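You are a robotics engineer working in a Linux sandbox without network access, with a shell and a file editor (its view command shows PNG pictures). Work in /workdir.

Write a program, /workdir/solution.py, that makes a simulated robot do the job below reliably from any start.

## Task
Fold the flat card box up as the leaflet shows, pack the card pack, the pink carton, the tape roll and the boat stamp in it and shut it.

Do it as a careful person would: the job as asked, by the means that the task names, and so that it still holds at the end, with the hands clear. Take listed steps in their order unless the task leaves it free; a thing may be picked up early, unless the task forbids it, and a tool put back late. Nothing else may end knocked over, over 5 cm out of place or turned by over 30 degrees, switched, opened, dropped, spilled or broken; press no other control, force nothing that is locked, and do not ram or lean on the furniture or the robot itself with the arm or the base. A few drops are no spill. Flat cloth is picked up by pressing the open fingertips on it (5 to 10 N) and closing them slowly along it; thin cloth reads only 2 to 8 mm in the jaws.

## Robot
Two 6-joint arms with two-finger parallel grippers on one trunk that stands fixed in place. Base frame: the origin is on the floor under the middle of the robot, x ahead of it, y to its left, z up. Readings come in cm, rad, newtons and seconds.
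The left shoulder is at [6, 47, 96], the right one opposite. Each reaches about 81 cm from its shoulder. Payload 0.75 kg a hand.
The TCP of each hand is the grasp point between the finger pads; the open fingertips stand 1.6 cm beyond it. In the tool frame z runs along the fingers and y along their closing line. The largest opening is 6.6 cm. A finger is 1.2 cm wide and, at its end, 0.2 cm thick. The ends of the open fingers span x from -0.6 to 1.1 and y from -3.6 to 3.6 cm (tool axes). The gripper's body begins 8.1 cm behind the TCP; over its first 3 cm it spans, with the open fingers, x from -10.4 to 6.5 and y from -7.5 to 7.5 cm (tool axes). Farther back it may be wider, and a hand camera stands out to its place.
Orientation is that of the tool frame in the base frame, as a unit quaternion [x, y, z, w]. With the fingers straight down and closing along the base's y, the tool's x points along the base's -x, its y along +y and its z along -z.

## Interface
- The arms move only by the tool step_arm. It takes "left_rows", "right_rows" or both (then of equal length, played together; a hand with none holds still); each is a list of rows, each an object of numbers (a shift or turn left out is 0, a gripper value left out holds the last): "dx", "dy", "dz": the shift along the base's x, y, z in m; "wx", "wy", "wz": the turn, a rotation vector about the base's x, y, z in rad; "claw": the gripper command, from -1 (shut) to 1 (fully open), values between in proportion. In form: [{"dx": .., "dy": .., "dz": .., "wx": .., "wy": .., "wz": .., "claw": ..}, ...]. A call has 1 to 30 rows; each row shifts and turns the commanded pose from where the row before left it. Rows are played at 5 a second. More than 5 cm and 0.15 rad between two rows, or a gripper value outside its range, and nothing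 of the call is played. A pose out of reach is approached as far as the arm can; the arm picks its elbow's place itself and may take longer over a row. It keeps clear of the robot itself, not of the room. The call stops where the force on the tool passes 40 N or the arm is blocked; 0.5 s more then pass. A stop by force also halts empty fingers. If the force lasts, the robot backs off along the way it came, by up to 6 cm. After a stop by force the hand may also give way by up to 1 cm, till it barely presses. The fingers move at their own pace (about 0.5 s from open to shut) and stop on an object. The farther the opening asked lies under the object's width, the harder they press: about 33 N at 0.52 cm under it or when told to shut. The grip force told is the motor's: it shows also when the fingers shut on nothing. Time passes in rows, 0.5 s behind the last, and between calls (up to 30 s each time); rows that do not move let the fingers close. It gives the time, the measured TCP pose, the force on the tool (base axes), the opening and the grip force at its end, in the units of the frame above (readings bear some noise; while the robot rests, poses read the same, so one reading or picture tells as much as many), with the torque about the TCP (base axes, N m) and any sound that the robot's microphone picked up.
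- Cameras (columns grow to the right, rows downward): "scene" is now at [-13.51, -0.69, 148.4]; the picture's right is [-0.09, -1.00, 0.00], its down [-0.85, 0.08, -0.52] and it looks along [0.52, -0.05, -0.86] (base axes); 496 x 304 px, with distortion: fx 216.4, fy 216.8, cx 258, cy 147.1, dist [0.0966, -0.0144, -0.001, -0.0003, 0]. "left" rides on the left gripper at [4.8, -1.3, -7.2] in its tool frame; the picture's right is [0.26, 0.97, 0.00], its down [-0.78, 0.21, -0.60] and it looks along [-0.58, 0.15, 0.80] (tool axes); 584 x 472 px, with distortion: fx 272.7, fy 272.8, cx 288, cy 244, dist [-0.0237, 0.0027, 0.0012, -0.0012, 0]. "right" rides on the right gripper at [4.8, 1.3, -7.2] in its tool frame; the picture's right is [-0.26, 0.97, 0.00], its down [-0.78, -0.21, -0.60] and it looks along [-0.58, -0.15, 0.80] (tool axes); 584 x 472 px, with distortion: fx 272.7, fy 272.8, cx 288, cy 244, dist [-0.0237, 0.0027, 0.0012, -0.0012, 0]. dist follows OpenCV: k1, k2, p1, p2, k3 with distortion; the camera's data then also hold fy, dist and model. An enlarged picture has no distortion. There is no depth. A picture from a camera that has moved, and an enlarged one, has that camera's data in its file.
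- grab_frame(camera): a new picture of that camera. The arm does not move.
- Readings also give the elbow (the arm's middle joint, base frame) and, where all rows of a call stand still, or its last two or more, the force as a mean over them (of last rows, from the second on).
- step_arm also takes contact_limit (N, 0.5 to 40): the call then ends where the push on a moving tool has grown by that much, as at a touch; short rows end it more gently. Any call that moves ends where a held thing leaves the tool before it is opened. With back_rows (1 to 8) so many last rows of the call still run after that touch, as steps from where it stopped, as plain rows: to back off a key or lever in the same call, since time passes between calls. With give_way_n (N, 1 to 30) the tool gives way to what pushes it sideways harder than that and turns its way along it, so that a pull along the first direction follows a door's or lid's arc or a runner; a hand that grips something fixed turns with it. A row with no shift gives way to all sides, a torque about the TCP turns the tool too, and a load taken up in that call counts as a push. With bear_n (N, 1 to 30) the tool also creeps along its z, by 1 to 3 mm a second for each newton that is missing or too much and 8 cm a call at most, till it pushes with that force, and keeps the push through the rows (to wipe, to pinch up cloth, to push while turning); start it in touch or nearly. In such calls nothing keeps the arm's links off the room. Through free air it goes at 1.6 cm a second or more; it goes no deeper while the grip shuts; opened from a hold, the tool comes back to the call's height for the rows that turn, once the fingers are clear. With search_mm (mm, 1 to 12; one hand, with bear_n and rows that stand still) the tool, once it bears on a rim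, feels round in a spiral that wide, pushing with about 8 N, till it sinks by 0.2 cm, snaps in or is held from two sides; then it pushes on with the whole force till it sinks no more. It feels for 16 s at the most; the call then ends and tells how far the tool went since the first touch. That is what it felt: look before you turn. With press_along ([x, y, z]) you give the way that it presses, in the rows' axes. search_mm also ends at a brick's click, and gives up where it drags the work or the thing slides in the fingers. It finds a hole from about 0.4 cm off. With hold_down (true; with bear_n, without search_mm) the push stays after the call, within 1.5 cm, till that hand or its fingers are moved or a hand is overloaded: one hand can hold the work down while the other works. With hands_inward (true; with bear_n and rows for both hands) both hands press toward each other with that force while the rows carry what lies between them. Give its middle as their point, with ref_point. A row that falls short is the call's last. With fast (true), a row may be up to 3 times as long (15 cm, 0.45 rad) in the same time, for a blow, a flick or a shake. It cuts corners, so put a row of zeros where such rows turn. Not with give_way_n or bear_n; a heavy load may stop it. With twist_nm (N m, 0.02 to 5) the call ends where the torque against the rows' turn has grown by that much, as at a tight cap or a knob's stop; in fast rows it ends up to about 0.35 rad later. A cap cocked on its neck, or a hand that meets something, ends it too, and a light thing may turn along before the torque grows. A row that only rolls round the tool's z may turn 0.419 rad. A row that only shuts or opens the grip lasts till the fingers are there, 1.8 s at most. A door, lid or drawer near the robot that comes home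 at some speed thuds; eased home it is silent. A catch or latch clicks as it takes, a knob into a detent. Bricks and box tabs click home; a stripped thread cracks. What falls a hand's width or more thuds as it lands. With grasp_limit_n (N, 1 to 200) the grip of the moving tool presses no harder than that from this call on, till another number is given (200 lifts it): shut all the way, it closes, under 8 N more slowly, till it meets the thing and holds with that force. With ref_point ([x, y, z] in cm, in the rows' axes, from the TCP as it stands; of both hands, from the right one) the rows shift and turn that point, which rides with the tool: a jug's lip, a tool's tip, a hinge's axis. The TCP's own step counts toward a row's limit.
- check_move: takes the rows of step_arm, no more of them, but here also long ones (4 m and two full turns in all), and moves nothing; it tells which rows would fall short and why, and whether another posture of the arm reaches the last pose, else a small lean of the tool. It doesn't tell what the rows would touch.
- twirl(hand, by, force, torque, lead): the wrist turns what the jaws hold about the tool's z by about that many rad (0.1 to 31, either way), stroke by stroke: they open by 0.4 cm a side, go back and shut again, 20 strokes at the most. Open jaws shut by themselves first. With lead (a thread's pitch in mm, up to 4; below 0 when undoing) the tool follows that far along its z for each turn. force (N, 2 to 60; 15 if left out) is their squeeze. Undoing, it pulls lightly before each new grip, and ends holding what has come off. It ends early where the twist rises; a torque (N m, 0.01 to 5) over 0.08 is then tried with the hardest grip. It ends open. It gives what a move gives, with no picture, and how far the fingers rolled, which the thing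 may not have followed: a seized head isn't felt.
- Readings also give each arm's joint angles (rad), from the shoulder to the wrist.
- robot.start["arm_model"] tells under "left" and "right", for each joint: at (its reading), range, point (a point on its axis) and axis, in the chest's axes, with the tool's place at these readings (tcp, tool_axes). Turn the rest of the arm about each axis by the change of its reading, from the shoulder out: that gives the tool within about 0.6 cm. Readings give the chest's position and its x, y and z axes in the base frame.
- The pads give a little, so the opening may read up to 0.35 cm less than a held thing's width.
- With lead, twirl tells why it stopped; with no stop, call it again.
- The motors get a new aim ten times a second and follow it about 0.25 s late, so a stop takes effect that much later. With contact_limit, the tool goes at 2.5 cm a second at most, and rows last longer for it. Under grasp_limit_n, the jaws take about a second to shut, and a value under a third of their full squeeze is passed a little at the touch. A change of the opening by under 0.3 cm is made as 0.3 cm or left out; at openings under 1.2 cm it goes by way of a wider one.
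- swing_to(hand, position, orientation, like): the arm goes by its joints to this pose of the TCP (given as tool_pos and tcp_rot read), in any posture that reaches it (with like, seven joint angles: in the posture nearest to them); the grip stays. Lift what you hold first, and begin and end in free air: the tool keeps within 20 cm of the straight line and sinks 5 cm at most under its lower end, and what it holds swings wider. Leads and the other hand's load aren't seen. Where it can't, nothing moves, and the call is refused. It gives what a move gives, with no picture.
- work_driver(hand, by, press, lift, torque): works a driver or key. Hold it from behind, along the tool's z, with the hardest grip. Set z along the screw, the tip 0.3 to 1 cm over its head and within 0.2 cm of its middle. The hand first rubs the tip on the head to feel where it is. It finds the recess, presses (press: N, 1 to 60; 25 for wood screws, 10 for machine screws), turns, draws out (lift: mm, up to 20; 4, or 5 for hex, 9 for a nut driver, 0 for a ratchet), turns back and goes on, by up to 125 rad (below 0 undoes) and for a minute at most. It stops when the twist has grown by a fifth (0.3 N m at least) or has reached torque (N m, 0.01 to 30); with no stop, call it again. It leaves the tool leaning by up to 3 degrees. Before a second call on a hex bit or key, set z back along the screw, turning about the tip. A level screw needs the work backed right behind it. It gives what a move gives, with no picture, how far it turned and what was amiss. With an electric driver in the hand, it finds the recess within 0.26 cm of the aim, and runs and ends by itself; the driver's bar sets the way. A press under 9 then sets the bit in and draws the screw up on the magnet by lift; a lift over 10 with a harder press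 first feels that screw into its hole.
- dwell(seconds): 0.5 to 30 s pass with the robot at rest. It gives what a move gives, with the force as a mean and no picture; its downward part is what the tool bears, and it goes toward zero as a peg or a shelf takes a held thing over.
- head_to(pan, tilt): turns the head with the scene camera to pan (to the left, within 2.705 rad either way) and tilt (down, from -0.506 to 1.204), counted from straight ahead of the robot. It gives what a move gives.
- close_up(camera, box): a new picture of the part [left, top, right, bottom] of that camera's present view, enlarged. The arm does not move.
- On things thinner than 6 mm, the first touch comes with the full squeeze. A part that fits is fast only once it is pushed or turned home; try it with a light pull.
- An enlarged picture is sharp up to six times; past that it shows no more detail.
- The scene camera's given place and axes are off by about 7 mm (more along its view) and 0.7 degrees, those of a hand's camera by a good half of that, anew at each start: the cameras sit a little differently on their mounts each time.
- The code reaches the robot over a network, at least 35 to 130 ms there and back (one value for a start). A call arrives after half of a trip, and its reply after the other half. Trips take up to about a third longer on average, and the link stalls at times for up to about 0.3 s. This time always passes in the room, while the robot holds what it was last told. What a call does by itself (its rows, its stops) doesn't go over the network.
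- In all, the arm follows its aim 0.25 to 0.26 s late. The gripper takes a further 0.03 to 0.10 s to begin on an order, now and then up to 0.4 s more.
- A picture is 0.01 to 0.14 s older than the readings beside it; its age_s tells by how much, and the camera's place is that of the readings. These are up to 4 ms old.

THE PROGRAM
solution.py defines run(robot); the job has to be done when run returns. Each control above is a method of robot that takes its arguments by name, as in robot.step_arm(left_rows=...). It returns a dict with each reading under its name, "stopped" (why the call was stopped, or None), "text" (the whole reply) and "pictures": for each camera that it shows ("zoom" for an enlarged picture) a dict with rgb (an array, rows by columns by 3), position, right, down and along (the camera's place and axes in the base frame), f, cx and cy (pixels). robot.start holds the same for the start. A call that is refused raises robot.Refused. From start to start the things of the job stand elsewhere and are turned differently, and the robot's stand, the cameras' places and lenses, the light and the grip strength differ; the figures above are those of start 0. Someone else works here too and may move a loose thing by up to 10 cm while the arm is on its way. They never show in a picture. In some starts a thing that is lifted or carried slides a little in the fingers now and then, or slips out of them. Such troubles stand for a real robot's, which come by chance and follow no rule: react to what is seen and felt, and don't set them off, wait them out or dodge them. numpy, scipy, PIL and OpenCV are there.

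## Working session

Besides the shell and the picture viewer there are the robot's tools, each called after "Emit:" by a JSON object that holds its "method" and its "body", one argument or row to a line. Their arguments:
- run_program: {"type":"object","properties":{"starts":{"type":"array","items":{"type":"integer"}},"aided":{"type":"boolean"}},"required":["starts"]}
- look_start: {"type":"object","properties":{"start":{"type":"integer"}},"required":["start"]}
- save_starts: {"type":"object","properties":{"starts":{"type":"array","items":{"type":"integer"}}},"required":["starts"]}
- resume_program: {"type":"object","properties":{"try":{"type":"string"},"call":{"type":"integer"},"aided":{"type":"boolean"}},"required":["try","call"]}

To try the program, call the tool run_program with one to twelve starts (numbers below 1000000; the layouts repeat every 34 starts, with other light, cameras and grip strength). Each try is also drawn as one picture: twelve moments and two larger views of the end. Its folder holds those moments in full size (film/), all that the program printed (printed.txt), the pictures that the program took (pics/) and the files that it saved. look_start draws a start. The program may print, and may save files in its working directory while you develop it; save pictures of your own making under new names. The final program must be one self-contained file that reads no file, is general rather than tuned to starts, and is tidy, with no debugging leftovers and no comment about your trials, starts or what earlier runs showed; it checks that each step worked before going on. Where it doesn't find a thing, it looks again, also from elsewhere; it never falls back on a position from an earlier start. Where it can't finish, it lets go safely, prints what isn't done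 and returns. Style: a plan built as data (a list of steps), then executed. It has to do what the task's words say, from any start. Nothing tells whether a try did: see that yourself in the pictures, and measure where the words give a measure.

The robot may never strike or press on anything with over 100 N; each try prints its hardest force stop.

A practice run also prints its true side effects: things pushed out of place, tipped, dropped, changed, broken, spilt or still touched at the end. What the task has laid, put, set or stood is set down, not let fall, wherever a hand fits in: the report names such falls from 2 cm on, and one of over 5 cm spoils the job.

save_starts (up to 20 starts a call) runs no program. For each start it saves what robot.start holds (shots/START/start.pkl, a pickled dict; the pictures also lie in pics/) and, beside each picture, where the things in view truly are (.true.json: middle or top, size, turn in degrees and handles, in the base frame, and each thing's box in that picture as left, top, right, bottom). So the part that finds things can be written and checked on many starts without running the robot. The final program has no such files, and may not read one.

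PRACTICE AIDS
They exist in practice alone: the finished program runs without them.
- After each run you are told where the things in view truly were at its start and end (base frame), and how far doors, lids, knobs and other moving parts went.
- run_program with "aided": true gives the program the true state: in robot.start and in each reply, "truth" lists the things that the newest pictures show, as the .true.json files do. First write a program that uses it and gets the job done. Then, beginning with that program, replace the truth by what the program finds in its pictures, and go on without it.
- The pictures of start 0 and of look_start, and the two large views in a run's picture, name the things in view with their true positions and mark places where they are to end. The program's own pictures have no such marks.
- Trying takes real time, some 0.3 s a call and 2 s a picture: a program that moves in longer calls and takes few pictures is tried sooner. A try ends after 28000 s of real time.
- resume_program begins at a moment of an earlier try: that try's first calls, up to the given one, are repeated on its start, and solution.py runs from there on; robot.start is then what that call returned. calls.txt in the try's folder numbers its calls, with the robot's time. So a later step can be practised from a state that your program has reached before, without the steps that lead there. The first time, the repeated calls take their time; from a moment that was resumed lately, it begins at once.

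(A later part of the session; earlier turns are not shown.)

```bash
cd /workdir && cat dev/steps.py
```

```text
# ---------------------------------------------------------------- the steps

def slide(bot, goal):
    """Both hands bear on the flat blank and draw it over the table; where the right one can't reach, the left one alone."""
    box = bot.box
    shift, spin = goal.middle - box.middle, wrapped(goal.yaw - box.yaw)
    states = [box.moved(box.middle + shift * t, box.yaw + spin * t) for t in np.linspace(0, 1, 28) ** 1.3]

    def way(hand, spot, roll, width=0.0):
        return [at(point, natural(hand, point, roll), width) for state in states for point in [state.point("floor", *spot, CARD / 2)]]
    ways = {bot.left: way(bot.left, (-2, 16), 0), bot.right: way(bot.right, (4, 0), 120)}
    if any(strain(bot.right, shifted(pose, UP * 2), Keep([]))[0] > 0.9 for pose in ways[bot.right]):
        ways = {bot.left: way(bot.left, (0, 6), 0, 6.0)}
    for hand, poses in ways.items():
        hover(hand, poses[0], box)
    confirm(bot)
    draw(bot, ways, 6)


def carry(bot, goal):
    """One hand takes a raised wall and leads the box by it, all the way or as far as it easily can; a low wall is held up a little."""
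    box, options = bot.box, []
    states, keep = passage(bot, box, goal.middle, goal.yaw), Keep([box], PANELS)
    held = {name: [box] + [state.folded({name: max(box.angles[name], 50)}) for state in states[1:]] for name in SIDES if box.angles[name] > 35}
    for count in range(len(states), 1, -1):
        undone = 0.7 * (len(states) - count) / (len(states) - 1)
        if any(option[0] < undone + 0.1 for option in options):
            break
        options += [(cost + crowding(swept, bot.other(hand).balls) + undone, hand, make(*setting))
                    for hand in bot.hands for name in held for make in [wall_stroke(name, -1, held[name][:count])]
                    for cost, setting, swept in rate(hand, make, skews(40), keep)[:1]]
    if not options:
        raise Trouble("there is no room to move the box")
    cost, hand, way = min(options, key=lambda option: option[0])
    log('   carry', hand.side, '%.2f' % cost, len(way) - 4, len(states))  # dbg
    hover(hand, way[0], box)
    confirm(bot)
    alight(hand, way[0])
    seize(hand, way[1:3])
    lead(hand, way[3:])
    rise(hand)


def pinned(hand, make, settings, keep, box, panel, spots, pin_keep=None):
    """Choose a stroke and a hold for the other hand, set the hold, and bring the hand to the stroke's start."""
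    holder, hold = hand.bot.other(hand), pin_stroke(box, panel)
    cost, setting, spot = best_pair(rate(hand, make, settings, keep), rate(holder, hold, pin_settings(spots), pin_keep or Keep([box])))
    yield cost
    way, (spot,) = make(*setting), hold(*spot)
    hover(hand, way[0], box)
    hover(holder, spot, box)
    confirm(hand.bot)
    pin(holder, spot)
    alight(hand, way[0])
    return way


def start_side(bot, box):
    way = yield from pinned(bot.right, start_stroke(box), skews(30), Keep([box], PANELS), box, "floor", [(0, -2, 4), (0, 2, 5), (0.02, -6, 4)])
    lead(bot.right, way[1:])
    rise(bot.right)
    rise(bot.left)


def start_left_side(bot, box):
    """The left side stays pinned to the table while the rest is turned up by the right side.

    Turned higher, the lid would bear on its wing and bend the back wall up into the way of the back ears.
    """
    angle = box.angles["right side"]
    up = [hinged(box, "left side", a).folded({"right side": angle - a * 0.1}) for a in (0, 10, 20, 30, 38, 45, 51, 56, 49, 42, 34)]
    down = [hinged(box, "left side", a) for a in (24, 12, 0)]
    way = yield from pinned(bot.right, wall_stroke("right side", -1.5, up + down), skews(40), Keep([box], PANELS), box, "left side",
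                 [(0, -10.4, v) for v in (0, 4, -4)], Keep(up[:9:2], ("floor",)))
    seize(bot.right, way[1:3])
    lead(bot.right, way[3:2 + len(up)], 1.5)
    shot(bot)  # dbg
    rise(bot.left)
    lead(bot.right, way[2 + len(up):], 1.5)
    rise(bot.right)


def press_side(bot, box, side, name):
    hand = getattr(bot, side)
    sign = 1 if "left" in name else -1
    settings = [(abs(skew) / 100 + abs(last - 20) / 200 + abs(first - 25) / 200 + abs(along) / 100, (along, first, last, skew, flip))
                for along in (-3, 0, 3) for first in (15, 30) for last in (10, 25) for skew in range(-30, 31, 15) for flip in (1, -1)]
    way = yield from pinned(hand, press_stroke(box, name, 4.33), settings, Keep([box], PANELS), box, "floor",
                    [(0, sign * 3, v) for v in (-4, 0, 4)])
    out = box.hinge(name)[1]
    urge(hand, way[1:])
    bear(hand, 27, unit(-UP - 0.4 * out), 17)
    shot(bot)  # dbg
    p, R = hand.pose
    lead(hand, [(p + UP * z + out * x, R, 4.0) for x, z in ((1, 3), (3, 5), (3, 9))], 2.0, True)
    rise(bot.other(hand))


def ear_spots(box, name):
    """Where to pin the box: across from the ear, or on the back wall if the ear has caught on that wall's edge."""
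    u, v = (-1 if "right" in name else 1), (1 if "front" in name else -1)
    across = [(0, u * a, v * b) for a, b in ((4, 3), (0, 3), (4, -2))] + [(0.05, u * a, v * b) for a, b in ((5, 10), (0, 10), (5, 14))]
    if "back" in name and -24 < box.angles[name] < 40:
        return [(0, u * a, b) for a in (7, 4) for b in (8.5, 10)] + [(cost + 0.9, a, b) for cost, a, b in across]
    return across


EAR_SETTINGS = [(abs(skew) / 100 + abs(last) / 100, (skew, last, flip))
                for skew in range(-10, 41, 10) for last in (-10, 0, 10) for flip in (1, -1)]


def fold_ear(bot, box, side, name):
    hand = getattr(bot, side)
    way = yield from pinned(hand, ear_stroke(box, name), EAR_SETTINGS, Keep([box], (name, PANELS[name][0])), box, "floor", ear_spots(box, name))
    urge(hand, way[1:-4], 0.03)
    ease(hand)
    lead(hand, way[-4:-2])
    lead(hand, way[-2:], 1.5)
    rise(hand, 3)
    rise(bot.other(hand))


PUSH_SETTINGS = [(abs(skew - 20) / 100 + abs(first - 40) / 100, (4, first, skew, flip)) for first in (30, 40) for skew in (10, 20, 30) for flip in (1, -1)]
HOIST_SETTINGS = [(abs(skew - 30) / 200, (along, skew, flip)) for along in (0, -2) for skew in (25, 35, 45) for flip in (1, -1)]
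ROLL_SETTINGS = [(abs(skew - 20) / 100 + last / 150, (4, last, skew, flip)) for last in (0, 15) for skew in (10, 20, 30) for flip in (1, -1)]
ROLL_SPOTS = [(abs(v) / 30 + abs(u) / 40, u, v) for u in (-3, 0) for v in (0, 2)]
CLICK_SETTINGS = [(abs(u + 4) / 30 + tilt / 200 + abs(np.sin(np.radians(spin))) / 5, (u, tilt, toward, spin))
                  for u in (-6, -5, -4, -3) for tilt in (10, 18, 26, 35) for toward in (150, 180, 210) for spin in range(0, 360, 30)]


def at_front(bot, box, make, settings):
    """The left hand pins the floor for a stroke of the right one at the front wall."""
    return pinned(bot.right, make, settings, Keep([front_at(box, (0, 0, 0))], ("right front ear",)), box, "floor", ROLL_SPOTS)


def push_front(bot, box, stroke):
    way = yield from at_front(bot, box, stroke(box), PUSH_SETTINGS)
    urge(bot.right, way[1:-3], 0.04)
    ease(bot.right)
    lead(bot.right, way[-3:])
    rise(bot.right, 8, UP)
    rise(bot.left)


def hoist_front(bot, box):
    way = yield from at_front(bot, box, hoist_stroke(box), HOIST_SETTINGS)
    seize(bot.right, way[1:3])
    urge(bot.right, way[3:-4], 0.03)
    ease(bot.right)
    lead(bot.right, way[-4:])
    rise(bot.right, 3)
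    rise(bot.left)


def pinch_wall(hand, way):
    """With the inner finger low down, shut the jaws on both plies of the front wall; tells whether they have them."""
    for _ in range(2):
        ease(hand)
        urge(hand, way[:1], 0.02)
        ease(hand)
        knead(hand, way[1:])
        if 0.55 < hand.opening < 1.15:
            return True
    return False


def lock_tabs(bot, box):
    """The left hand bears on the wall's top while the right one's jaws work the tabs to and fro over their slots."""
    left, right = bot.hands
    V = box.axes[:, 1]
    bear(right, 4, hold_down=True)
    for _ in range(2):
        rise(left, 6, UP)
        rolled = Box(box.middle + V * ((right.pose[0] - box.middle) @ V + 6.38), box.axes, dict(box.angles, **dict.fromkeys(FRONT, 90)))
        press = click_stroke(rolled)
        spot, _ = press(*choose(left, press, CLICK_SETTINGS, Keep([rolled], PANELS)))
        log('   press', *CHOSE)  # dbg
        hover(left, spot, rolled, 3)
        pin(left, spot, 13)
        ease(right)
        p, R = right.pose
        for width in (1.25, 0, 2.2, 0, 1.6, 0):
            knead(right, [(p, R, width)], 3)
            if bot.clicks >= 2:
                return


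def roll_front(bot, box):
    """The right hand rolls the wall and pinches its tabs over their slots; the left one presses them home."""
    left, right = bot.hands
    way = yield from at_front(bot, box, roll_stroke(box), ROLL_SETTINGS)
    urge(right, way[1:-3], 0.04)
    if pinch_wall(right, way[-3:]):
        lock_tabs(bot, box)
    rise(left, 6, UP)
    p, R = right.pose
    knead(right, [(p + UP * z, R, 2.5 if bot.clicks >= 2 else OPEN) for z in (0.3, 5)])
    rise(right, 3)


FLOOR_SPOTS = [(abs(v - 2) / 40, u, v) for u in (-3, 0, 3) for v in (-2, 0, 2, 4)]
LIFT_SETTINGS = [(abs(skew) / 100 + abs(along) / 50, (along, skew, flip)) for along in (-3, 0, 3) for skew in range(-45, 46, 15) for flip in (1, -1)]


def bend_settings(name):
    if "wing" in name:
        sign = 1 if "right" in name else -1
        return [(abs(skew - 65) / 100 + abs(lid) / 100, (-1.7 * sign, skew * sign, flip, lid))
                for skew in (45, 55, 65, 75) for flip in (1, -1) for lid in (0, 20)]
    return [(abs(skew) / 200 + abs(lid) / 100, (along, skew, flip, lid))
            for along in (-3, 0, 3) for skew in range(-60, 61, 15) for flip in (1, -1) for lid in (0, -20)]


def in_air(bot, hand, box, make, settings):
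    holder, hold = bot.other(hand), pin_stroke(box, "floor")
    cost, setting, spot = best_pair(rate(hand, make, settings, Keep([box], PANELS)), rate(holder, hold, pin_settings(FLOOR_SPOTS), Keep([box])))
    yield cost
    way = make(*setting)
    travel(hand, backed(way[0], 2), box)
    hover(holder, hold(*spot)[0], box)
    confirm(bot)
    pin(holder, hold(*spot)[0])
    settle(hand, way[0])
    knead(hand, way[1:-2])
    shot(bot)  # dbg
    lead(hand, way[-2:], 1.2)
    rise(hand, 3)
    rise(holder)


def raise_back(bot, box):
    """One hand tips the tray so that the other can take the lid's end."""
    slope = box.angles["back wall"] + 0.72 * box.angles["lid"]
    tilt = max(0, 38 - slope) * 0.55
    tip = wall_stroke("front wall", 0, [tipped(box, tilt * share) for share in (0, 0.5, 1, 0.5, 0)])
    lift, keep = lift_stroke(box, np.clip(slope, 38, 60)), Keep([box], PANELS)
    cost, held, lifted = best_pair(rate(bot.right, tip, skews(40), keep), rate(bot.left, lift, LIFT_SETTINGS, keep))
    yield cost
    hold, way = tip(*held), lift(*lifted)
    travel(bot.left, backed(way[0], 2), box)
    hover(bot.right, hold[0], box)
    confirm(bot)
    settle(bot.left, way[0])
    alight(bot.right, hold[0])
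    seize(bot.right, hold[1:3])
    urge(bot.right, hold[3:5], 0.04)
    shot(bot)  # dbg
    lead(bot.left, way[:2], 1.5)
    ease(bot.right)
    lead(bot.right, hold[5:7])
    seize(bot.left, way[2:3])
    knead(bot.left, way[3:-2], 1)
    lead(bot.left, way[-2:], 1.5)
    lead(bot.right, hold[7:])
    rise(bot.right)


def bend(bot, box, side, name, last):
    return in_air(bot, getattr(bot, side), box, bend_stroke(box, name, last), bend_settings(name))


def pinch_settings(name):
    if "wing" in name:
        sign = 1 if "right" in name else -1
        return [(abs(skew - 80) / 100, (-1.7 * sign, skew * sign, flip, 3.2, 0)) for skew in (60, 70, 80, 90) for flip in (1, -1)]
    return [(abs(skew) / 200 + (upright - 70) / 100, (along, skew, flip, 3.6, upright))
            for along in (-3, 0, 3) for skew in range(-45, 46, 15) for flip in (1, -1) for upright in (70, 80, 90)]


def crease(bot, box, side, name):
    return in_air(bot, getattr(bot, side), box, pinch_stroke(box, name), pinch_settings(name))


LID_SETTINGS = [(abs(skew) / 100, (0, skew, flip)) for skew in range(-30, 31, 15) for flip in (1, -1)]
FENCE_SETTINGS = [(abs(lean - 45) / 100 + u / 30, (u, lean, flip)) for u in (0, 1.5) for lean in (25, 35, 45, 55) for flip in (1, -1)]
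TUCK_SETTINGS = [(abs(skew) / 100 + abs(lean - 19) / 100, (0, lean, skew, flip)) for lean in (12, 19, 26) for skew in range(-30, 31, 15) for flip in (1, -1)]


def shut(bot, box):
    """The left hand brings the lid half over and backs the box; the right one holds it meanwhile, and then tucks the flap in."""
    left, right = bot.hands
    half, flat = box.folded(HALF_SHUT), Keep([box.folded({"back wall": 0, "lid": 0})], PANELS)
    swung = Keep([half.folded({"lid": lid}) for lid in (20, 45, 66)], PANELS)
    cost, pushed, fenced = best_pair(rate(left, lid_stroke(box), LID_SETTINGS, flat), rate(right, fence_stroke(box), FENCE_SETTINGS, swung))
    way, fence = lid_stroke(box)(*pushed), fence_stroke(box)(*fenced)
    more, _, tucked = best_pair(rate(left, lambda: way[-1:], [(0, ())], flat), rate(right, tuck_stroke(half), TUCK_SETTINGS, Keep([half], PANELS)))
    yield max(cost, more)
    travel(left, way[0], box)
    hover(right, fence[0], box, 4)
    confirm(bot)
    settle(right, fence[0])
    settle(right, fence[1])
    settle(left, way[0])
    knead(left, way[1:-3], 1)
    half = glance(bot, half)
    urge(left, lid_stroke(half)(*pushed)[-3:], 0.03)
    rise(right, 5, -right.pose[1][:, 2])
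    travel(right, tuck_stroke(half)(*tucked)[0], half)
    half = glance(bot, half)
    rear = left.pose[0] + left.pose[1] @ (0, pushed[-1] * left.opening / 2, TIP)
    play = (rear - half.point("back wall", 0, 10, -CARD / 2)) @ half.axes[:, 1]
    log('   play', play)  # dbg
    way = tuck_stroke(half, np.clip(0.7 * play + 0.2, 0, 1))(*tucked)
    settle(right, way[1])
    urge(right, way[2:-1], 0.05, 0.25)
    nudge(right, way[-1], 2)
    shot(bot)  # dbg
    for hand in (right, left):
        ease(hand)
        rise(hand)


LID_SPOTS = [(abs(u) / 30, u, 21.3) for u in (0, 3)]


def press_lid(bot, box):
    """The fingertips push the lid's front home."""
    box = box.folded({"back wall": 90, "lid": 90})
    press = pin_stroke(box, "lid")
    spot, = press(*choose(bot.right, press, pin_settings(LID_SPOTS), Keep([box], PANELS)))
    yield 0
    spot = shifted((*spot[:2], 2.0), UP * CARD)
    hover(bot.right, spot, bot.box)
    confirm(bot)
    alight(bot.right, shifted(spot, UP * 2))
    bear(bot.right, 10)
    shot(bot)  # dbg
    bot.done.add("lid")
    rise(bot.right)


def drag(bot, hand, good, shift, spin=0.0, others=()):
    make = drag_stroke(hand, good, shift, spin)
    way = make(*choose(hand, make, drag_settings(good, shift, spin), Keep([bot.box], goods=others)))
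    log('   drag', shift, spin, *CHOSE)  # dbg
    hover(hand, way[0], bot.box, 4)
    draw(bot, {hand: way}, 4)


def set_down(hand, pose):
    """Lower a held thing till it is at the pose or rests on something, and open the jaws."""
    held = (*pose[:2], 0.0)
    lead(hand, [shifted(held, UP * 2.4)], 2.0, True)
    settle(hand, shifted(held, UP * 2.2))
    for height in (1.5, 0.8, 0.3, -0.1):
        lead(hand, [shifted(held, UP * height)])
        if hand.pose[0][2] - hand.aim[0][2] > 0.5:
            break
    ease(hand)
    knead(hand, [(*hand.pose, width) for width in (hand.opening - 0.2, hand.opening + 0.2, pose[2])], 3)


def pack(bot, box, name):
    """Put a thing at its place in the box; one that is out of easy reach is first drawn nearer."""
    yield 0
    keep = Keep([box], PANELS)
    for _ in range(3):
        good = find_good(bot, name)
        options = [(cost, hand, setting) for hand in bot.hands
                   for cost, setting, _ in rate(hand, take_stroke(good, box), take_settings(good, box), keep)[:1]]
        hand = min(bot.hands, key=lambda hand: np.linalg.norm(hand.arm.shoulder - good.foot))
        toward = (hand.arm.shoulder - good.foot) * (1, 1, 0)
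        far = np.linalg.norm(toward) - 57.5
        log('   options', [(round(c, 2), h.side, s) for c, h, s in options], far)  # dbg
        if far < 2 or any(cost < 0.7 for cost, _, _ in options):
            break
        drag(bot, hand, good, unit(toward) * far)
    if not options:
        raise Trouble(f"there is no room to take the {name}")
    _, hand, setting = min(options, key=lambda option: option[0])
    travel(hand, take_stroke(good, box)(*setting)[0], box)
    good = seen_again(hand, good)
    way = take_stroke(good, box)(*setting)
    alight(hand, way[1])
    knead(hand, [(*way[1][:2], 0.0)], 3)
    if abs(hand.opening - good.width(setting[0])) > 0.5:
        raise Trouble(f"the {name} isn't in the jaws")
    over = [(*pose[:2], 0.0) for pose in way[2:-2]]
    lead(hand, over, 2.0, True)
    try:
        confirm(bot)
    except Trouble:
        lead(hand, over[::-1], 2.0, True)
        set_down(hand, way[1])
        raise
    set_down(hand, way[-2])
    lead(hand, way[-1:], 1.5, True)
    bot.done.add(name)


def packed(bot, name):
    """Whether a thing that has been put into the box is seen to lie there as it should."""
    return name in bot.done and stowed(bot.box, find_good(bot, name))


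def straighten(bot, box):
    """Take again what has been pushed out of place in the box."""
    yield 0
    for name in GOODS:
        if not packed(bot, name):
            list(pack(bot, box, name))


def board_turned(bot):
    return wrapped(bot.board.yaw - bot.board_home.yaw, 180)


def move_board(bot, place):
    """The right hand draws the board to a place, with its fingertips between the goods."""
    park(bot)
    find_board(bot)
    others = [find_good(bot, name) for name in GOODS if name not in bot.done]
    drag(bot, bot.right, bot.board, place - bot.board.foot, -board_turned(bot), others)
    park(bot)
    note_room(bot)
    find_board(bot)


def board_place(bot, boxes, cost):
    """Of the places on the table to which the board has a way clear of these boxes, the one with the least cost."""
    board, taken = bot.board, np.vstack([box.dots() for box in boxes])[:, :2]
    dots, there = board.dots(), cdist(bot.board.dots()[:, :2], bot.box.dots()[:, :2]).min()
    places = sorted(grid(board.foot, 20, 1.0, TABLE).reshape(-1, 3), key=cost)
    for place in places:
        if place @ bot.inward - bot.edge > 6 and cdist((dots + place - board.foot)[:, :2], taken).min() > 1.5 and all(
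                cdist((dots + (place - board.foot) * t)[:, :2], bot.box.dots()[:, :2]).min() > min(1, there - 0.1) for t in (0.25, 0.5, 0.75)):
            return place
    raise Trouble("there is no room for the board")


def board_reach(bot, place):
    return np.linalg.norm((place - bot.right.arm.shoulder)[:2])


def clear_board(bot, _):
    yield 0
    find_board(bot)
    move_board(bot, board_place(bot, list(stands(bot)), lambda place: max(64, board_reach(bot, place)) + np.linalg.norm(place - bot.board.foot)))


def board_is_clear(bot):
    return all(leeway(bot, fitted_in(bot, box, 3)) > 0 for box in stands(bot))


def near_place(bot):
    return board_place(bot, [bot.box], lambda place: max(52, board_reach(bot, place)) + 0.2 * np.linalg.norm(place - bot.board.foot))


def fetch_board(bot, _):
    yield 0
    find_board(bot)
    move_board(bot, near_place(bot))


def board_is_near(bot):
    return board_reach(bot, bot.board.foot) < board_reach(bot, near_place(bot)) + 3


def gap_to_home(bot, box):
    return cdist(box.dots()[:, :2], bot.board_home.dots()[:, :2]).min()


def shove(bot, box):
    """The right hand pushes the shut box back, off the board's own place."""
    if not lid_down(bot, 20):
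        raise Trouble("the box isn't shut")
    V = box.axes[:, 1]
    far = next((far for far in range(24) if gap_to_home(bot, box.moved(box.middle + V * far, box.yaw)) > 2), 24)

    def make(*setting):
        first, touch = fence_stroke(box)(*setting)
        return [first] + [shifted(touch, V * by) for by in np.linspace(0, far + 0.5, 5)] + [shifted(first, V * far)]
    way = make(*choose(bot.right, make, FENCE_SETTINGS, Keep([])))
    yield 0
    hover(bot.right, way[0], box, 4)
    confirm(bot)
    settle(bot.right, way[0])
    lead(bot.right, way[1:])
    bot.box = box.moved(box.middle + V * far, box.yaw)
    rise(bot.right)


def return_board(bot, _):
    yield 0
    move_board(bot, bot.board_home.foot)


def board_is_home(bot):
    return np.linalg.norm(bot.board.foot - bot.board_home.foot) < 2 and abs(board_turned(bot)) < 15
```

```bash
cd /workdir && cat dev/main.py dev/looks.py dev/dbg.py
```

```text
# ---------------------------------------------------------------- the plan

# Where the box stands for a step: its middle's distance from the table's edge and along it, and its yaw from the edge.
Station = namedtuple("Station", "inset along yaw play")
EAR_OVER_EDGE = Station(7.8, 19.0, -7, 1.0)
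SIDES_ON_TABLE = Station(12.0, 19.5, -5, 2.0)
SQUARE = Station(15.5, 21.0, -10, 2.0)
ASKEW = Station(19.0, 19.0, 86, 2.0)
FRONT_OVER_EDGE = Station(10.5, 23.5, 23, 1.5)
FACING = Station(11.5, 23.3, 28, 2.5)

NEAR_BY = [(a, b, c) for a in (-2, 2) for b in (-4, 0, 4) for c in (-12, 0, 12)]

# `shapes` are the angles that a step may leave, the wanted ones first; `check` tells whether it has worked.
Step = namedtuple("Step", "what station action arguments shapes loose check")
SIDES, LID = ("right side", "left side"), ("back wall", "lid")
SPRUNG = [dict(zip(FRONT, angles)) for angles in ((50, 42, 62), (48, 48, 5))]
HEMMED = [dict(zip(FRONT, angles)) for angles in ((1, 52, 3), (20, 20, 1))]
SHUT = [dict(zip(LID + ("lid flap",), angles)) for angles in ((88, 89, 89), (77, 54, 70), (46, 45, 60), (46, 20, 55))]


def reached(**least):
    return lambda bot: all(bot.box.angles[name.replace("_", " ")] > angle for name, angle in least.items())


def folding(what, station, action, side, name, rest, least, loose, *more):
    return Step(f"{what} the {name}", station, action, (side, name, *more), [{name: rest}], loose + (name,), reached(**{name: least}))


def standing(side):
    name, ears = side + " side", (side + " front ear", side + " back ear")
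    return Step("stand up the " + name, SQUARE, press_side, (side, name), [{name: 86, **dict.fromkeys(ears, -36)}], SIDES + ears, reached(**{name: 76}))


def packing(name):
    return Step(f"pack the {name}", FACING, pack, (name,), [{}], (), lambda bot: packed(bot, name))


def lid_down(bot, short):
    back, lid = (bot.box.angles[name] for name in LID)
    return back > 86 - short / 2 and back + lid > 180 - short


PLAN = [
    Step("draw the board with the goods out of the way", None, clear_board, (), [{}], (), board_is_clear),
    Step("lift the right side", EAR_OVER_EDGE, start_side, (), [{"right side": 50}], SIDES[:1], reached(right_side=35)),
    Step("lift the left side", SIDES_ON_TABLE, start_left_side, (), [{"left side": 25}], SIDES, reached(left_side=13)),
    *map(standing, ("right", "left")),
    folding("fold in", SQUARE, fold_ear, "right", "right front ear", 90, 72, SIDES),
    folding("fold in", SQUARE, fold_ear, "left", "left back ear", 90, 72, SIDES),
    folding("fold in", ASKEW, fold_ear, "right", "left front ear", 90, 72, SIDES),
    folding("fold in", ASKEW, fold_ear, "left", "right back ear", 90, 72, SIDES),
    Step("crease the front wall's top", FRONT_OVER_EDGE, push_front, (hem_stroke,), HEMMED, FRONT, lambda bot: sum(bot.box.angles[name] for name in FRONT) > 40),
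    Step("lift the front wall", FRONT_OVER_EDGE, hoist_front, (), [{"front wall": 25}], FRONT, reached(front_wall=14)),
    Step("stand up the front wall", FRONT_OVER_EDGE, push_front, (stand_stroke,), [{"front wall": 44}], FRONT, reached(front_wall=33)),
    Step("roll the front wall and lock its tabs", FRONT_OVER_EDGE, roll_front, (), [ROLLED] + SPRUNG,
         ("front wall", "inner wall") + SIDES, lambda bot: bot.clicks >= 2 and bot.box.angles["front wall"] > 70),
    Step("raise the back wall", FACING, raise_back, (), [{"back wall": 29, "lid": 19}], LID, reached(back_wall=18)),
    folding("bend", FACING, bend, "left", "left lid wing", 68, 50, LID, 130),
    folding("bend", FACING, bend, "left", "right lid wing", 68, 50, LID, 130),
    folding("crease", FACING, crease, "left", "left lid wing", 92, 82, LID),
    folding("crease", FACING, crease, "left", "right lid wing", 92, 82, LID),
    folding("bend", FACING, bend, "left", "lid flap", 58, 45, LID, 120),
    Step("draw the board with the goods nearer", FACING, fetch_board, (), [{}], (), board_is_near),
    *map(packing, GOODS),
    Step("set the goods clear of the lid", FACING, straighten, (), [{}], (), lambda bot: all(packed(bot, name) for name in GOODS)),
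    Step("shut the lid", FACING, shut, (), SHUT, LID + ("lid flap",), lambda bot: lid_down(bot, 20)),
    Step("press the lid home", None, press_lid, (), [{"back wall": 90, "lid": 90}], LID, lambda bot: "lid" in bot.done and lid_down(bot, 6)),
]
TIDYING = [
    Step("push the box off the board's place", None, shove, (), [{}], (), lambda bot: gap_to_home(bot, bot.box) > 0.8),
    Step("put the board back", None, return_board, (), [{}], (), board_is_home),
]


def stood(bot, box, inset, along, yaw):
    """The box at a place and yaw that are reckoned from the table's edge."""
    edge = cross(bot.inward, UP)
    middle = bot.inward * (bot.edge + inset) + edge * along + UP * (TABLE + CARD / 2)
    return box.moved(middle, np.degrees(np.arctan2(edge[1], edge[0])) + yaw)


def stands(bot):
    """The box as it will stand for each step."""
    box = bot.box
    for step in PLAN:
        if step.station:
            yield stood(bot, box, *step.station[:3])
        box = box.folded(step.shapes[0])


def effort(bot, step, box):
    """What a step would cost with the box standing so."""
    try:
        return next(step.action(bot, box, *step.arguments))
    except Trouble:
        return np.inf


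def best_stand(bot, step):
    """The box at the step's station, or near it where the hands have more room; and what the step costs there."""
    inset, along, yaw, _ = step.station
    best, least = None, (np.inf, np.inf)
    for far, more in ((0, [(0, 0, 0)]), (0.1, np.r_[np.diag((2, 2.5, 10)), -np.diag((2, 2.5, 10))]), (0.2, NEAR_BY)):
        if least[0] < far + 0.45:
            break
        for a, b, c in more:
            box = fitted_in(bot, stood(bot, bot.box, inset + a * (step.station is not EAR_OVER_EDGE), along + b, yaw + c))
            cost = effort(bot, step, box)
            if best is None or cost + far < least[0]:
                best, least = box, (cost + far, cost)
    return best, least[1]


def bring(bot, step):
    """Move the box to where the step can be done."""
    for _ in range(7):
        box, (goal, cost) = bot.box, best_stand(bot, step)
        off = max(np.linalg.norm(goal.middle - box.middle), abs(wrapped(goal.yaw - box.yaw)) / 4)
        if off < 0.7 or off < step.station.play and effort(bot, step, box) < max(0.6, cost + 0.2):
            return
        log('  bring', goal.middle[:2], round(goal.yaw), 'cost %.2f' % cost)  # dbg
        attempt(bot, carry if max(box.angles[name] for name in SIDES) > 35 else slide, goal)
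        look(bot, [goal, box], SIDES + tuple(name for name in step.loose if "ear" in name))
        note_room(bot)


def work(bot, step):
    """An action first yields what it will cost, and then goes on to do its work."""
    list(step.action(bot, bot.box, *step.arguments))


def attempt(bot, action, *arguments):
    """Do something; if it goes wrong, get the hands clear and say what happened."""
    try:
        action(bot, *arguments)
    except (Trouble, bot.robot.Refused) as trouble:
        print(f"Letting go: {trouble}.")
        log('  TROUBLE', trouble)  # dbg
        let_go(bot)
        return False
    return True


def perform(bot, step, tries=6):
    for _ in range(tries):
        if step.check(bot):
            return
        log('STEP', step.what, bot.n)  # dbg
        if step.station:
            bring(bot, step)
        attempt(bot, work, step)
        look(bot, [bot.box.folded(shape) for shape in step.shapes] + [bot.box] * any(step.shapes), step.loose)
    if not step.check(bot):
        raise Trouble(f"every try to {step.what} has failed")


def carry_out(bot, steps):
    """Go through the steps in their order; returns those that are left undone."""
    for count, step in enumerate(steps):
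        if not attempt(bot, perform, step):
            return steps[count:]
    return []


def run(robot):
    bot = Bot(robot)
    undone = carry_out(bot, PLAN) + carry_out(bot, TIDYING) if any(attempt(bot, survey) for _ in range(3)) else PLAN
    print("Not done: " + "; ".join(step.what for step in undone) if undone else "The box is folded, packed and shut.")


# ---------------------------------------------------------------- looking

HEAD_POSES = [(0.12, 0.97), (0.5, 0.9), (-0.3, 0.9), (0.12, 0.7)]
SEEN = 0.5                  # a fit of the box counts from this agreement on


def scene(bot, points=None, margin=0.0):
    """The scene camera's view with the arms left out; enlarged, if points are given, to these and a margin (cm)."""
    if points is None:
        picture = bot.call("grab_frame", camera="scene")["pictures"]["scene"]
    else:
        pixels, size = bot.wide.project(points), np.array(bot.wide.clear.shape[::-1])
        margin *= bot.wide.f / np.linalg.norm(points.mean(0) - bot.wide.position)
        corners = np.clip(pixels.min(0) - margin, 0, size - 30), np.clip(pixels.max(0) + margin, 30, size)
        picture = bot.call("close_up", camera="scene", box=[int(c) for c in np.concatenate(corners)])["pictures"]["zoom"]
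    view = View(picture)
    view.position, view.axes = view.position + bot.scene_shift, bot.scene_turn @ view.axes
    for hand in bot.hands:
        view.hide_spheres(hand.balls)
    if points is None:
        bot.wide = view
    return view


def hide_box(view, box):
    for name in PANELS:
        R, t = box.place(name)
        view.hide(PANELS[name][3] @ R.T + t, int(1.2 * view.f / np.linalg.norm(box.middle - view.position)) + 1)
    return view


def note_room(bot):
    """Note the table's edge, the wall at its end and all that is not the box."""
    view = hide_box(scene(bot), bot.box)
    if not bot.board_home:
        bot.inward, bot.edge = table_edge(view)
        bot.wall = table_end(view, bot.inward, bot.edge)
    bot.things = clutter(view, bot.inward, bot.edge)


def find_blank(bot):
    for pan, tilt in HEAD_POSES:
        bot.call("head_to", pan=pan, tilt=tilt)
        bot.scene_shift, bot.scene_turn = np.zeros(3), np.eye(3)
        box = search_box(scene(bot), Box(WORK + UP * CARD / 2, np.eye(3)), 30, range(0, 360, 4))
        view = scene(bot, box.dots(), 5)
        box = refine([view], box, (), (12, 8, 5, 3, 3))
        log('   blank', box.middle, box.yaw, agreement([view], box))  # dbg
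        if agreement([view], box) > 0.45:
            return box
    raise Trouble("the flat box is nowhere to be seen")


def survey(bot):
    """Find the blank, and learn from pictures of it how the arms and the cameras truly stand."""
    park(bot)
    first = bot.box = find_blank(bot)
    note_room(bot)
    shots = []
    for hand in bot.hands:
        for pose in viewpoints(hand, first, 8):
            with suppress(Trouble):
                travel(hand, pose, first)
                shots.append(Shot(hand))
        park(bot)
    view = scene(bot, first.dots(), 5)
    box, agreeing = fit_hands(bot.hands, shots, first)
    keep_data('shots', [(s.hand.side, s.picture, s.reading, s.opening, s.other) for s in shots], first)  # dbg
    if agreeing < 5 or agreement([view], first) < 0.45:
        raise Trouble("the pictures of the flat box don't agree")
    position, axes = view.position, view.axes
    fit_camera(view, box, (30, 20, 12, 6, 4, 3, 3), (0.9, 0.015))
    if agreement([view], box) < SEEN:
        raise Trouble("the scene camera doesn't bear the hands' cameras out")
    bot.box, bot.scene_shift, bot.scene_turn = box, view.position - position, view.axes @ axes.T
    note_room(bot)
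    bot.board_home = find_board(bot)


def views_of(bot, boxes, margin):
    return [scene(bot, np.vstack([box.dots() for box in boxes]), margin)] + [Shot(hand).view() for hand in bot.hands]


def look(bot, guesses, loose):
    """Find the box anew. The first guess is what is expected; the loose creases may have changed."""
    if bot.clicks >= 2 and "front wall" not in loose:
        guesses, loose = [guess.folded(ROLLED) for guess in guesses], [name for name in loose if name not in ROLLED]
    if not attempt(bot, park):
        park(bot)
    starts = guesses
    for margin in (3, 8, 12, 12):
        views = views_of(bot, starts, margin)
        box = fit_box(views, starts, loose)
        note_look(bot, views, starts, loose, box)  # dbg
        if agreement(views, box) <= SEEN:
            wide = scene(bot)
            starts = [search_box(wide, guess, 18, range(-90, 91, 4)) for guess in guesses + [guesses[0].folded(box.angles)]]
        elif min(np.linalg.norm(box.middle - start.middle) for start in starts) > margin:
            starts = [guess.moved(box.middle, box.yaw) for guess in guesses] + [box]
        else:
            bot.box = box.folded(ROLLED) if bot.clicks >= 2 and box.angles["front wall"] > 70 else box
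            return
    raise Trouble("the box is not to be made out")


def glance(bot, guess):
    """The half-shut box as it shows past the hands that are at work on it."""
    views, loose = views_of(bot, [guess], 3), ("back wall", "lid", "lid flap")
    box = fit_box(views, [guess], loose)
    note_look(bot, views, [guess], loose, box)  # dbg
    if agreement(views, box) < 0.42 or np.linalg.norm(box.middle - guess.middle) > 2:
        raise Trouble("the box has moved")
    if box.angles["back wall"] < 76 or not 142 < box.angles["back wall"] + box.angles["lid"] < 166:
        raise Trouble("the lid isn't half shut")
    return box


def confirm(bot):
    """With the hands on their way: is the box still where it was seen?"""
    views = views_of(bot, [bot.box], 3)
    log('   confirm %.2f' % agreement(views, bot.box))  # dbg
    if agreement(views, bot.box) < 0.42:
        raise Trouble("the box has moved")


def find_board(bot):
    view = hide_box(scene(bot), bot.box)
    if bot.board:
        score, board = search_board(view, bot.board.foot, 22, bot.board.yaw + np.arange(-44, 45, 2))
    else:
        score, board = search_board(view, WORK + (15, -10, 0), 30, np.arange(0, 180, 2))
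    log('   board %.2f' % score, board.foot, board.yaw)  # dbg
    if score < 0.3:
        raise Trouble("the board with the goods is not to be seen")
    bot.board = board
    return board


def find_good(bot, name):
    """Look for a thing about the board and the box, where it should be first; then from above with the hands' cameras."""
    park(bot)
    board, best = find_board(bot), (-np.inf,)
    places = [(bot.right, board.foot), (bot.left, bot.box.middle)][::-1 if name in bot.done else 1]
    for hand, around in [(None, around) for _, around in places] + places:
        if hand:
            above = np.r_[around[:2], TABLE + 20] + 8 * unit((hand.arm.shoulder - around) * (1, 1, 0))
            travel(hand, (above, natural(hand, above), OPEN), bot.box)
        view = Shot(hand).view() if hand else scene(bot, around[None], 23)
        best = max(best, search_good(view, name, around, board, bot.box), key=lambda found: found[0])
        note_good(bot, view, *best)  # dbg
        park(bot)
        if best[0] > 0.78:
            return best[1]
    if best[0] < 0.6:
        raise Trouble(f"the {name} is nowhere to be seen")
    return best[1]


def seen_again(hand, good):
    """A thing as it shows now, with the hand above it, near where it is thought to be."""
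    views = Shot(hand).view(5), scene(hand.bot, good.foot[None], 8)
    sightings = [sighted(view, good) for view in views]
    for view, (score, seen) in zip(views, sightings): note_good(hand.bot, view, score, seen)  # dbg
    score, seen = max(sightings, key=lambda sighting: sighting[0])
    if score < 0.55 or np.abs(seen.foot - good.foot).max() > 1.3:
        raise Trouble(f"the {good.name} isn't where it should be")
    return seen


import pickle, time, traceback
np.set_printoptions(precision=2, suppress=True, linewidth=200, legacy='1.25')
LOG=open('log.txt','w'); DATA=[]; TRUTH={}; FRESH=set(); T0=time.time(); VERBOSE=[0]; SPENT={}
def log(*a): print(*a,file=LOG,flush=True)
def note(r):
    if r.get('truth'): FRESH.clear()
    for t in r.get('truth') or []: n=t['name'].replace('flat card box ',''); TRUTH[n]=t; FRESH.add(n)
_call=Bot.call; Bot.n=0
def call(self,name,**k):
    t=time.time(); r=_call(self,name,**k); note(r); self.n+=1; u=SPENT.setdefault(name,[0,0]); u[0]+=1; u[1]+=time.time()-t
    if r.get('stopped'): log('   STOP',self.n,r['stopped'][:90])
    for k_ in r:
        if 'allow' not in k_ and 'so far' not in k_ and 'heard' not in k_ and not k_.startswith(('left_','right_','chest','head','time','pict','text','truth','stopped')) and name=='step_arm': log('   KEY',self.n,k_[:40],str(r[k_])[:110])
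    for line in r.get('text','').split('\n'):
        if 'heard' in line: log('   SOUND',self.n,line[:100])
    if name=='step_arm':
        DATA.append(dict(tag='move',n=self.n,truth=dict(TRUTH),stop=r.get('stopped'),hands={h.side:dict(aim=h.aim,pose=h.pose,w=h.opening,grip=h.grip,force=h.force) for h in self.hands if h.side+'_rows' in k},box=self.box and (self.box.middle,self.box.axes,self.box.angles)))
    return r
Bot.call=call
Hand.grip=property(lambda h:h.bot.last[h.side+"_finger_force"]); Hand.force=property(lambda h:np.array(h.bot.last[h.side+"_force"],float))
SHORT={k:''.join(w[0] for w in k.split()) for k in CREASES}; SHORT['lid']='lid'; SHORT['lid flap']='flap'
def pack_view(v): return dict(rgb=v.rgb.astype(np.uint8),clear=v.clear.copy(),f=v.f,centre=v.centre,position=v.position,axes=v.axes)
def keep_data(tag,data,box): DATA.append(dict(tag=tag,data=data,box=(box.middle,box.axes,box.angles),truth=dict(TRUTH)))
def state(b):
    return dict(errors=[h.errors for h in b.hands],sag=[SAG for h in b.hands],band=[h.band for h in b.hands],build=[h.build for h in b.hands],
        box=(b.box.middle,b.box.axes,b.box.angles),things=b.things,boards=[x and (x.foot,x.yaw) for x in (b.board,b.board_home)],
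        plain={k:getattr(b,k) for k in ('scene_shift','scene_turn','inward','edge','wall','clicks')},packed=sorted(b.done))
OFF=[None]
def note_look(b,views,guesses,loose,X):
    DATA.append(dict(tag='look',n=b.n,views=[pack_view(v) for v in views],guesses=[(g.middle,g.axes,g.angles) for g in guesses],loose=loose,box=(X.middle,X.axes,X.angles),truth=dict(TRUTH)))
    T=TRUTH.get('flat card box'); e=''
    if T: e='err %s %.0f'%(np.round((X.middle-T['centre'])[:2],1),wrapped(X.yaw-T['yaw']))+(' TILT %s'%T['tilt'] if T['tilt']>1 else '')
    ang=' '.join('%s:%d'%(SHORT[k],round(X.angles[k]))+('(%d)'%round(TRUTH[k]['now']) if k in TRUTH and abs(TRUTH[k]['now']-X.angles[k])>3.5 else '') for k in CREASES if k in loose or (k in TRUTH and abs(TRUTH[k]['now']-X.angles[k])>8))
    log('  look',b.n,'%.2f'%agreement(views,X),np.round(X.middle[:2],1),'%.0f'%X.yaw,e,ang)
def note_good(b,view,score,g):
    T=TRUTH.get(g.name); e='err %s %.0f'%(np.round(g.foot+UP*g.size[2]/2-T['centre'],1),wrapped(g.yaw-T['yaw'],90)) if T else ''
    log('   good',b.n,g.name,'%.2f'%score,np.round(g.foot,1),round(g.yaw),e)
    if view: DATA.append(dict(tag='good',views=[pack_view(view)],truth=dict(TRUTH),name=g.name))
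def shot(b):
    if VERBOSE[0]:
        v=scene(b,b.box.dots(),3); DATA.append(dict(tag='busy',n=b.n,views=[pack_view(v)],truth=dict(TRUTH)))
def work(b,step):
    for c in step.action(b,b.box,*step.arguments): log('   cost %.2f'%c,*(CHOSE if c else ()))
_perform=perform
def perform(b,step,*a):
    if "TRIES" in globals(): a=(TRIES,)
    if 'LAST' in globals() and not 'N' in vars(b) and (PLAN+TIDYING).index(step)>LAST or b.last['time_s']>4200: raise Trouble('dev stop')
    DATA.append(dict(tag='state',n=b.n,step=(PLAN+TIDYING).index(step),state=state(b))); _perform(b,step,*a)
_run=run
def resume(robot,S,first,last,N0):
    robot.start.setdefault("arm_model",MODEL); b=Bot(robot); note(robot.start); b.n=b.N=N0
    for h,e,s,d,u in zip(b.hands,S['errors'],S['sag'],S['band'],S['build']):
        h.build=(np.array(u[0]),np.array(u[1])); h.motors=Arm(*h.build); h.band=np.array(d); h.correct(np.array(e)); h.restart()
    b.box=Box(*S['box']); b.things=np.array(S['things']); b.board,b.board_home=[x and Good('board',*x) for x in S['boards']]; b.done=set(S['packed'])
    for k,v in S['plain'].items(): setattr(b,k,np.array(v) if isinstance(v,list) else v)
    scene(b)
    if 'job' in globals(): return job(b)
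    for step in (PLAN+TIDYING)[first:last]: perform(b,step)
def run(robot):
    try:
        if 'RESUME' in globals() and robot.start['time_s']>1: resume(robot,*RESUME[min(RESUME,key=lambda t:abs(t-robot.start['time_s']))])
        else: _run(robot)
    except Exception: log(traceback.format_exc()[-900:])
    finally:
        log('end',round(time.time()-T0),'cpu',round(time.process_time()),{k:(a,round(b)) for k,(a,b) in SPENT.items()}); pickle.dump(DATA,open('data.pkl','wb'))
MODEL={"left": {"point": [[6.0, 47.0, -4.81], [6.0, 47.0, 0.0], [6.0, 47.0, 0.0], [18.39, 34.64, 25.08], [32.44, 20.62, 22.64], [39.47, 13.61, 21.42], [39.38, 13.74, 10.95]], "tcp": [39.31, 13.86, 1.45]}, "right": {"point": [[6.0, -47.0, -4.8], [6.0, -47.0, 0.0], [6.0, -47.0, 0.0], [4.34, -45.46, 30.5], [18.59, -58.69, 25.8], [25.71, -65.31, 23.46], [25.54, -65.18, 12.98]], "tcp": [25.38, -65.07, 3.49]}}
```

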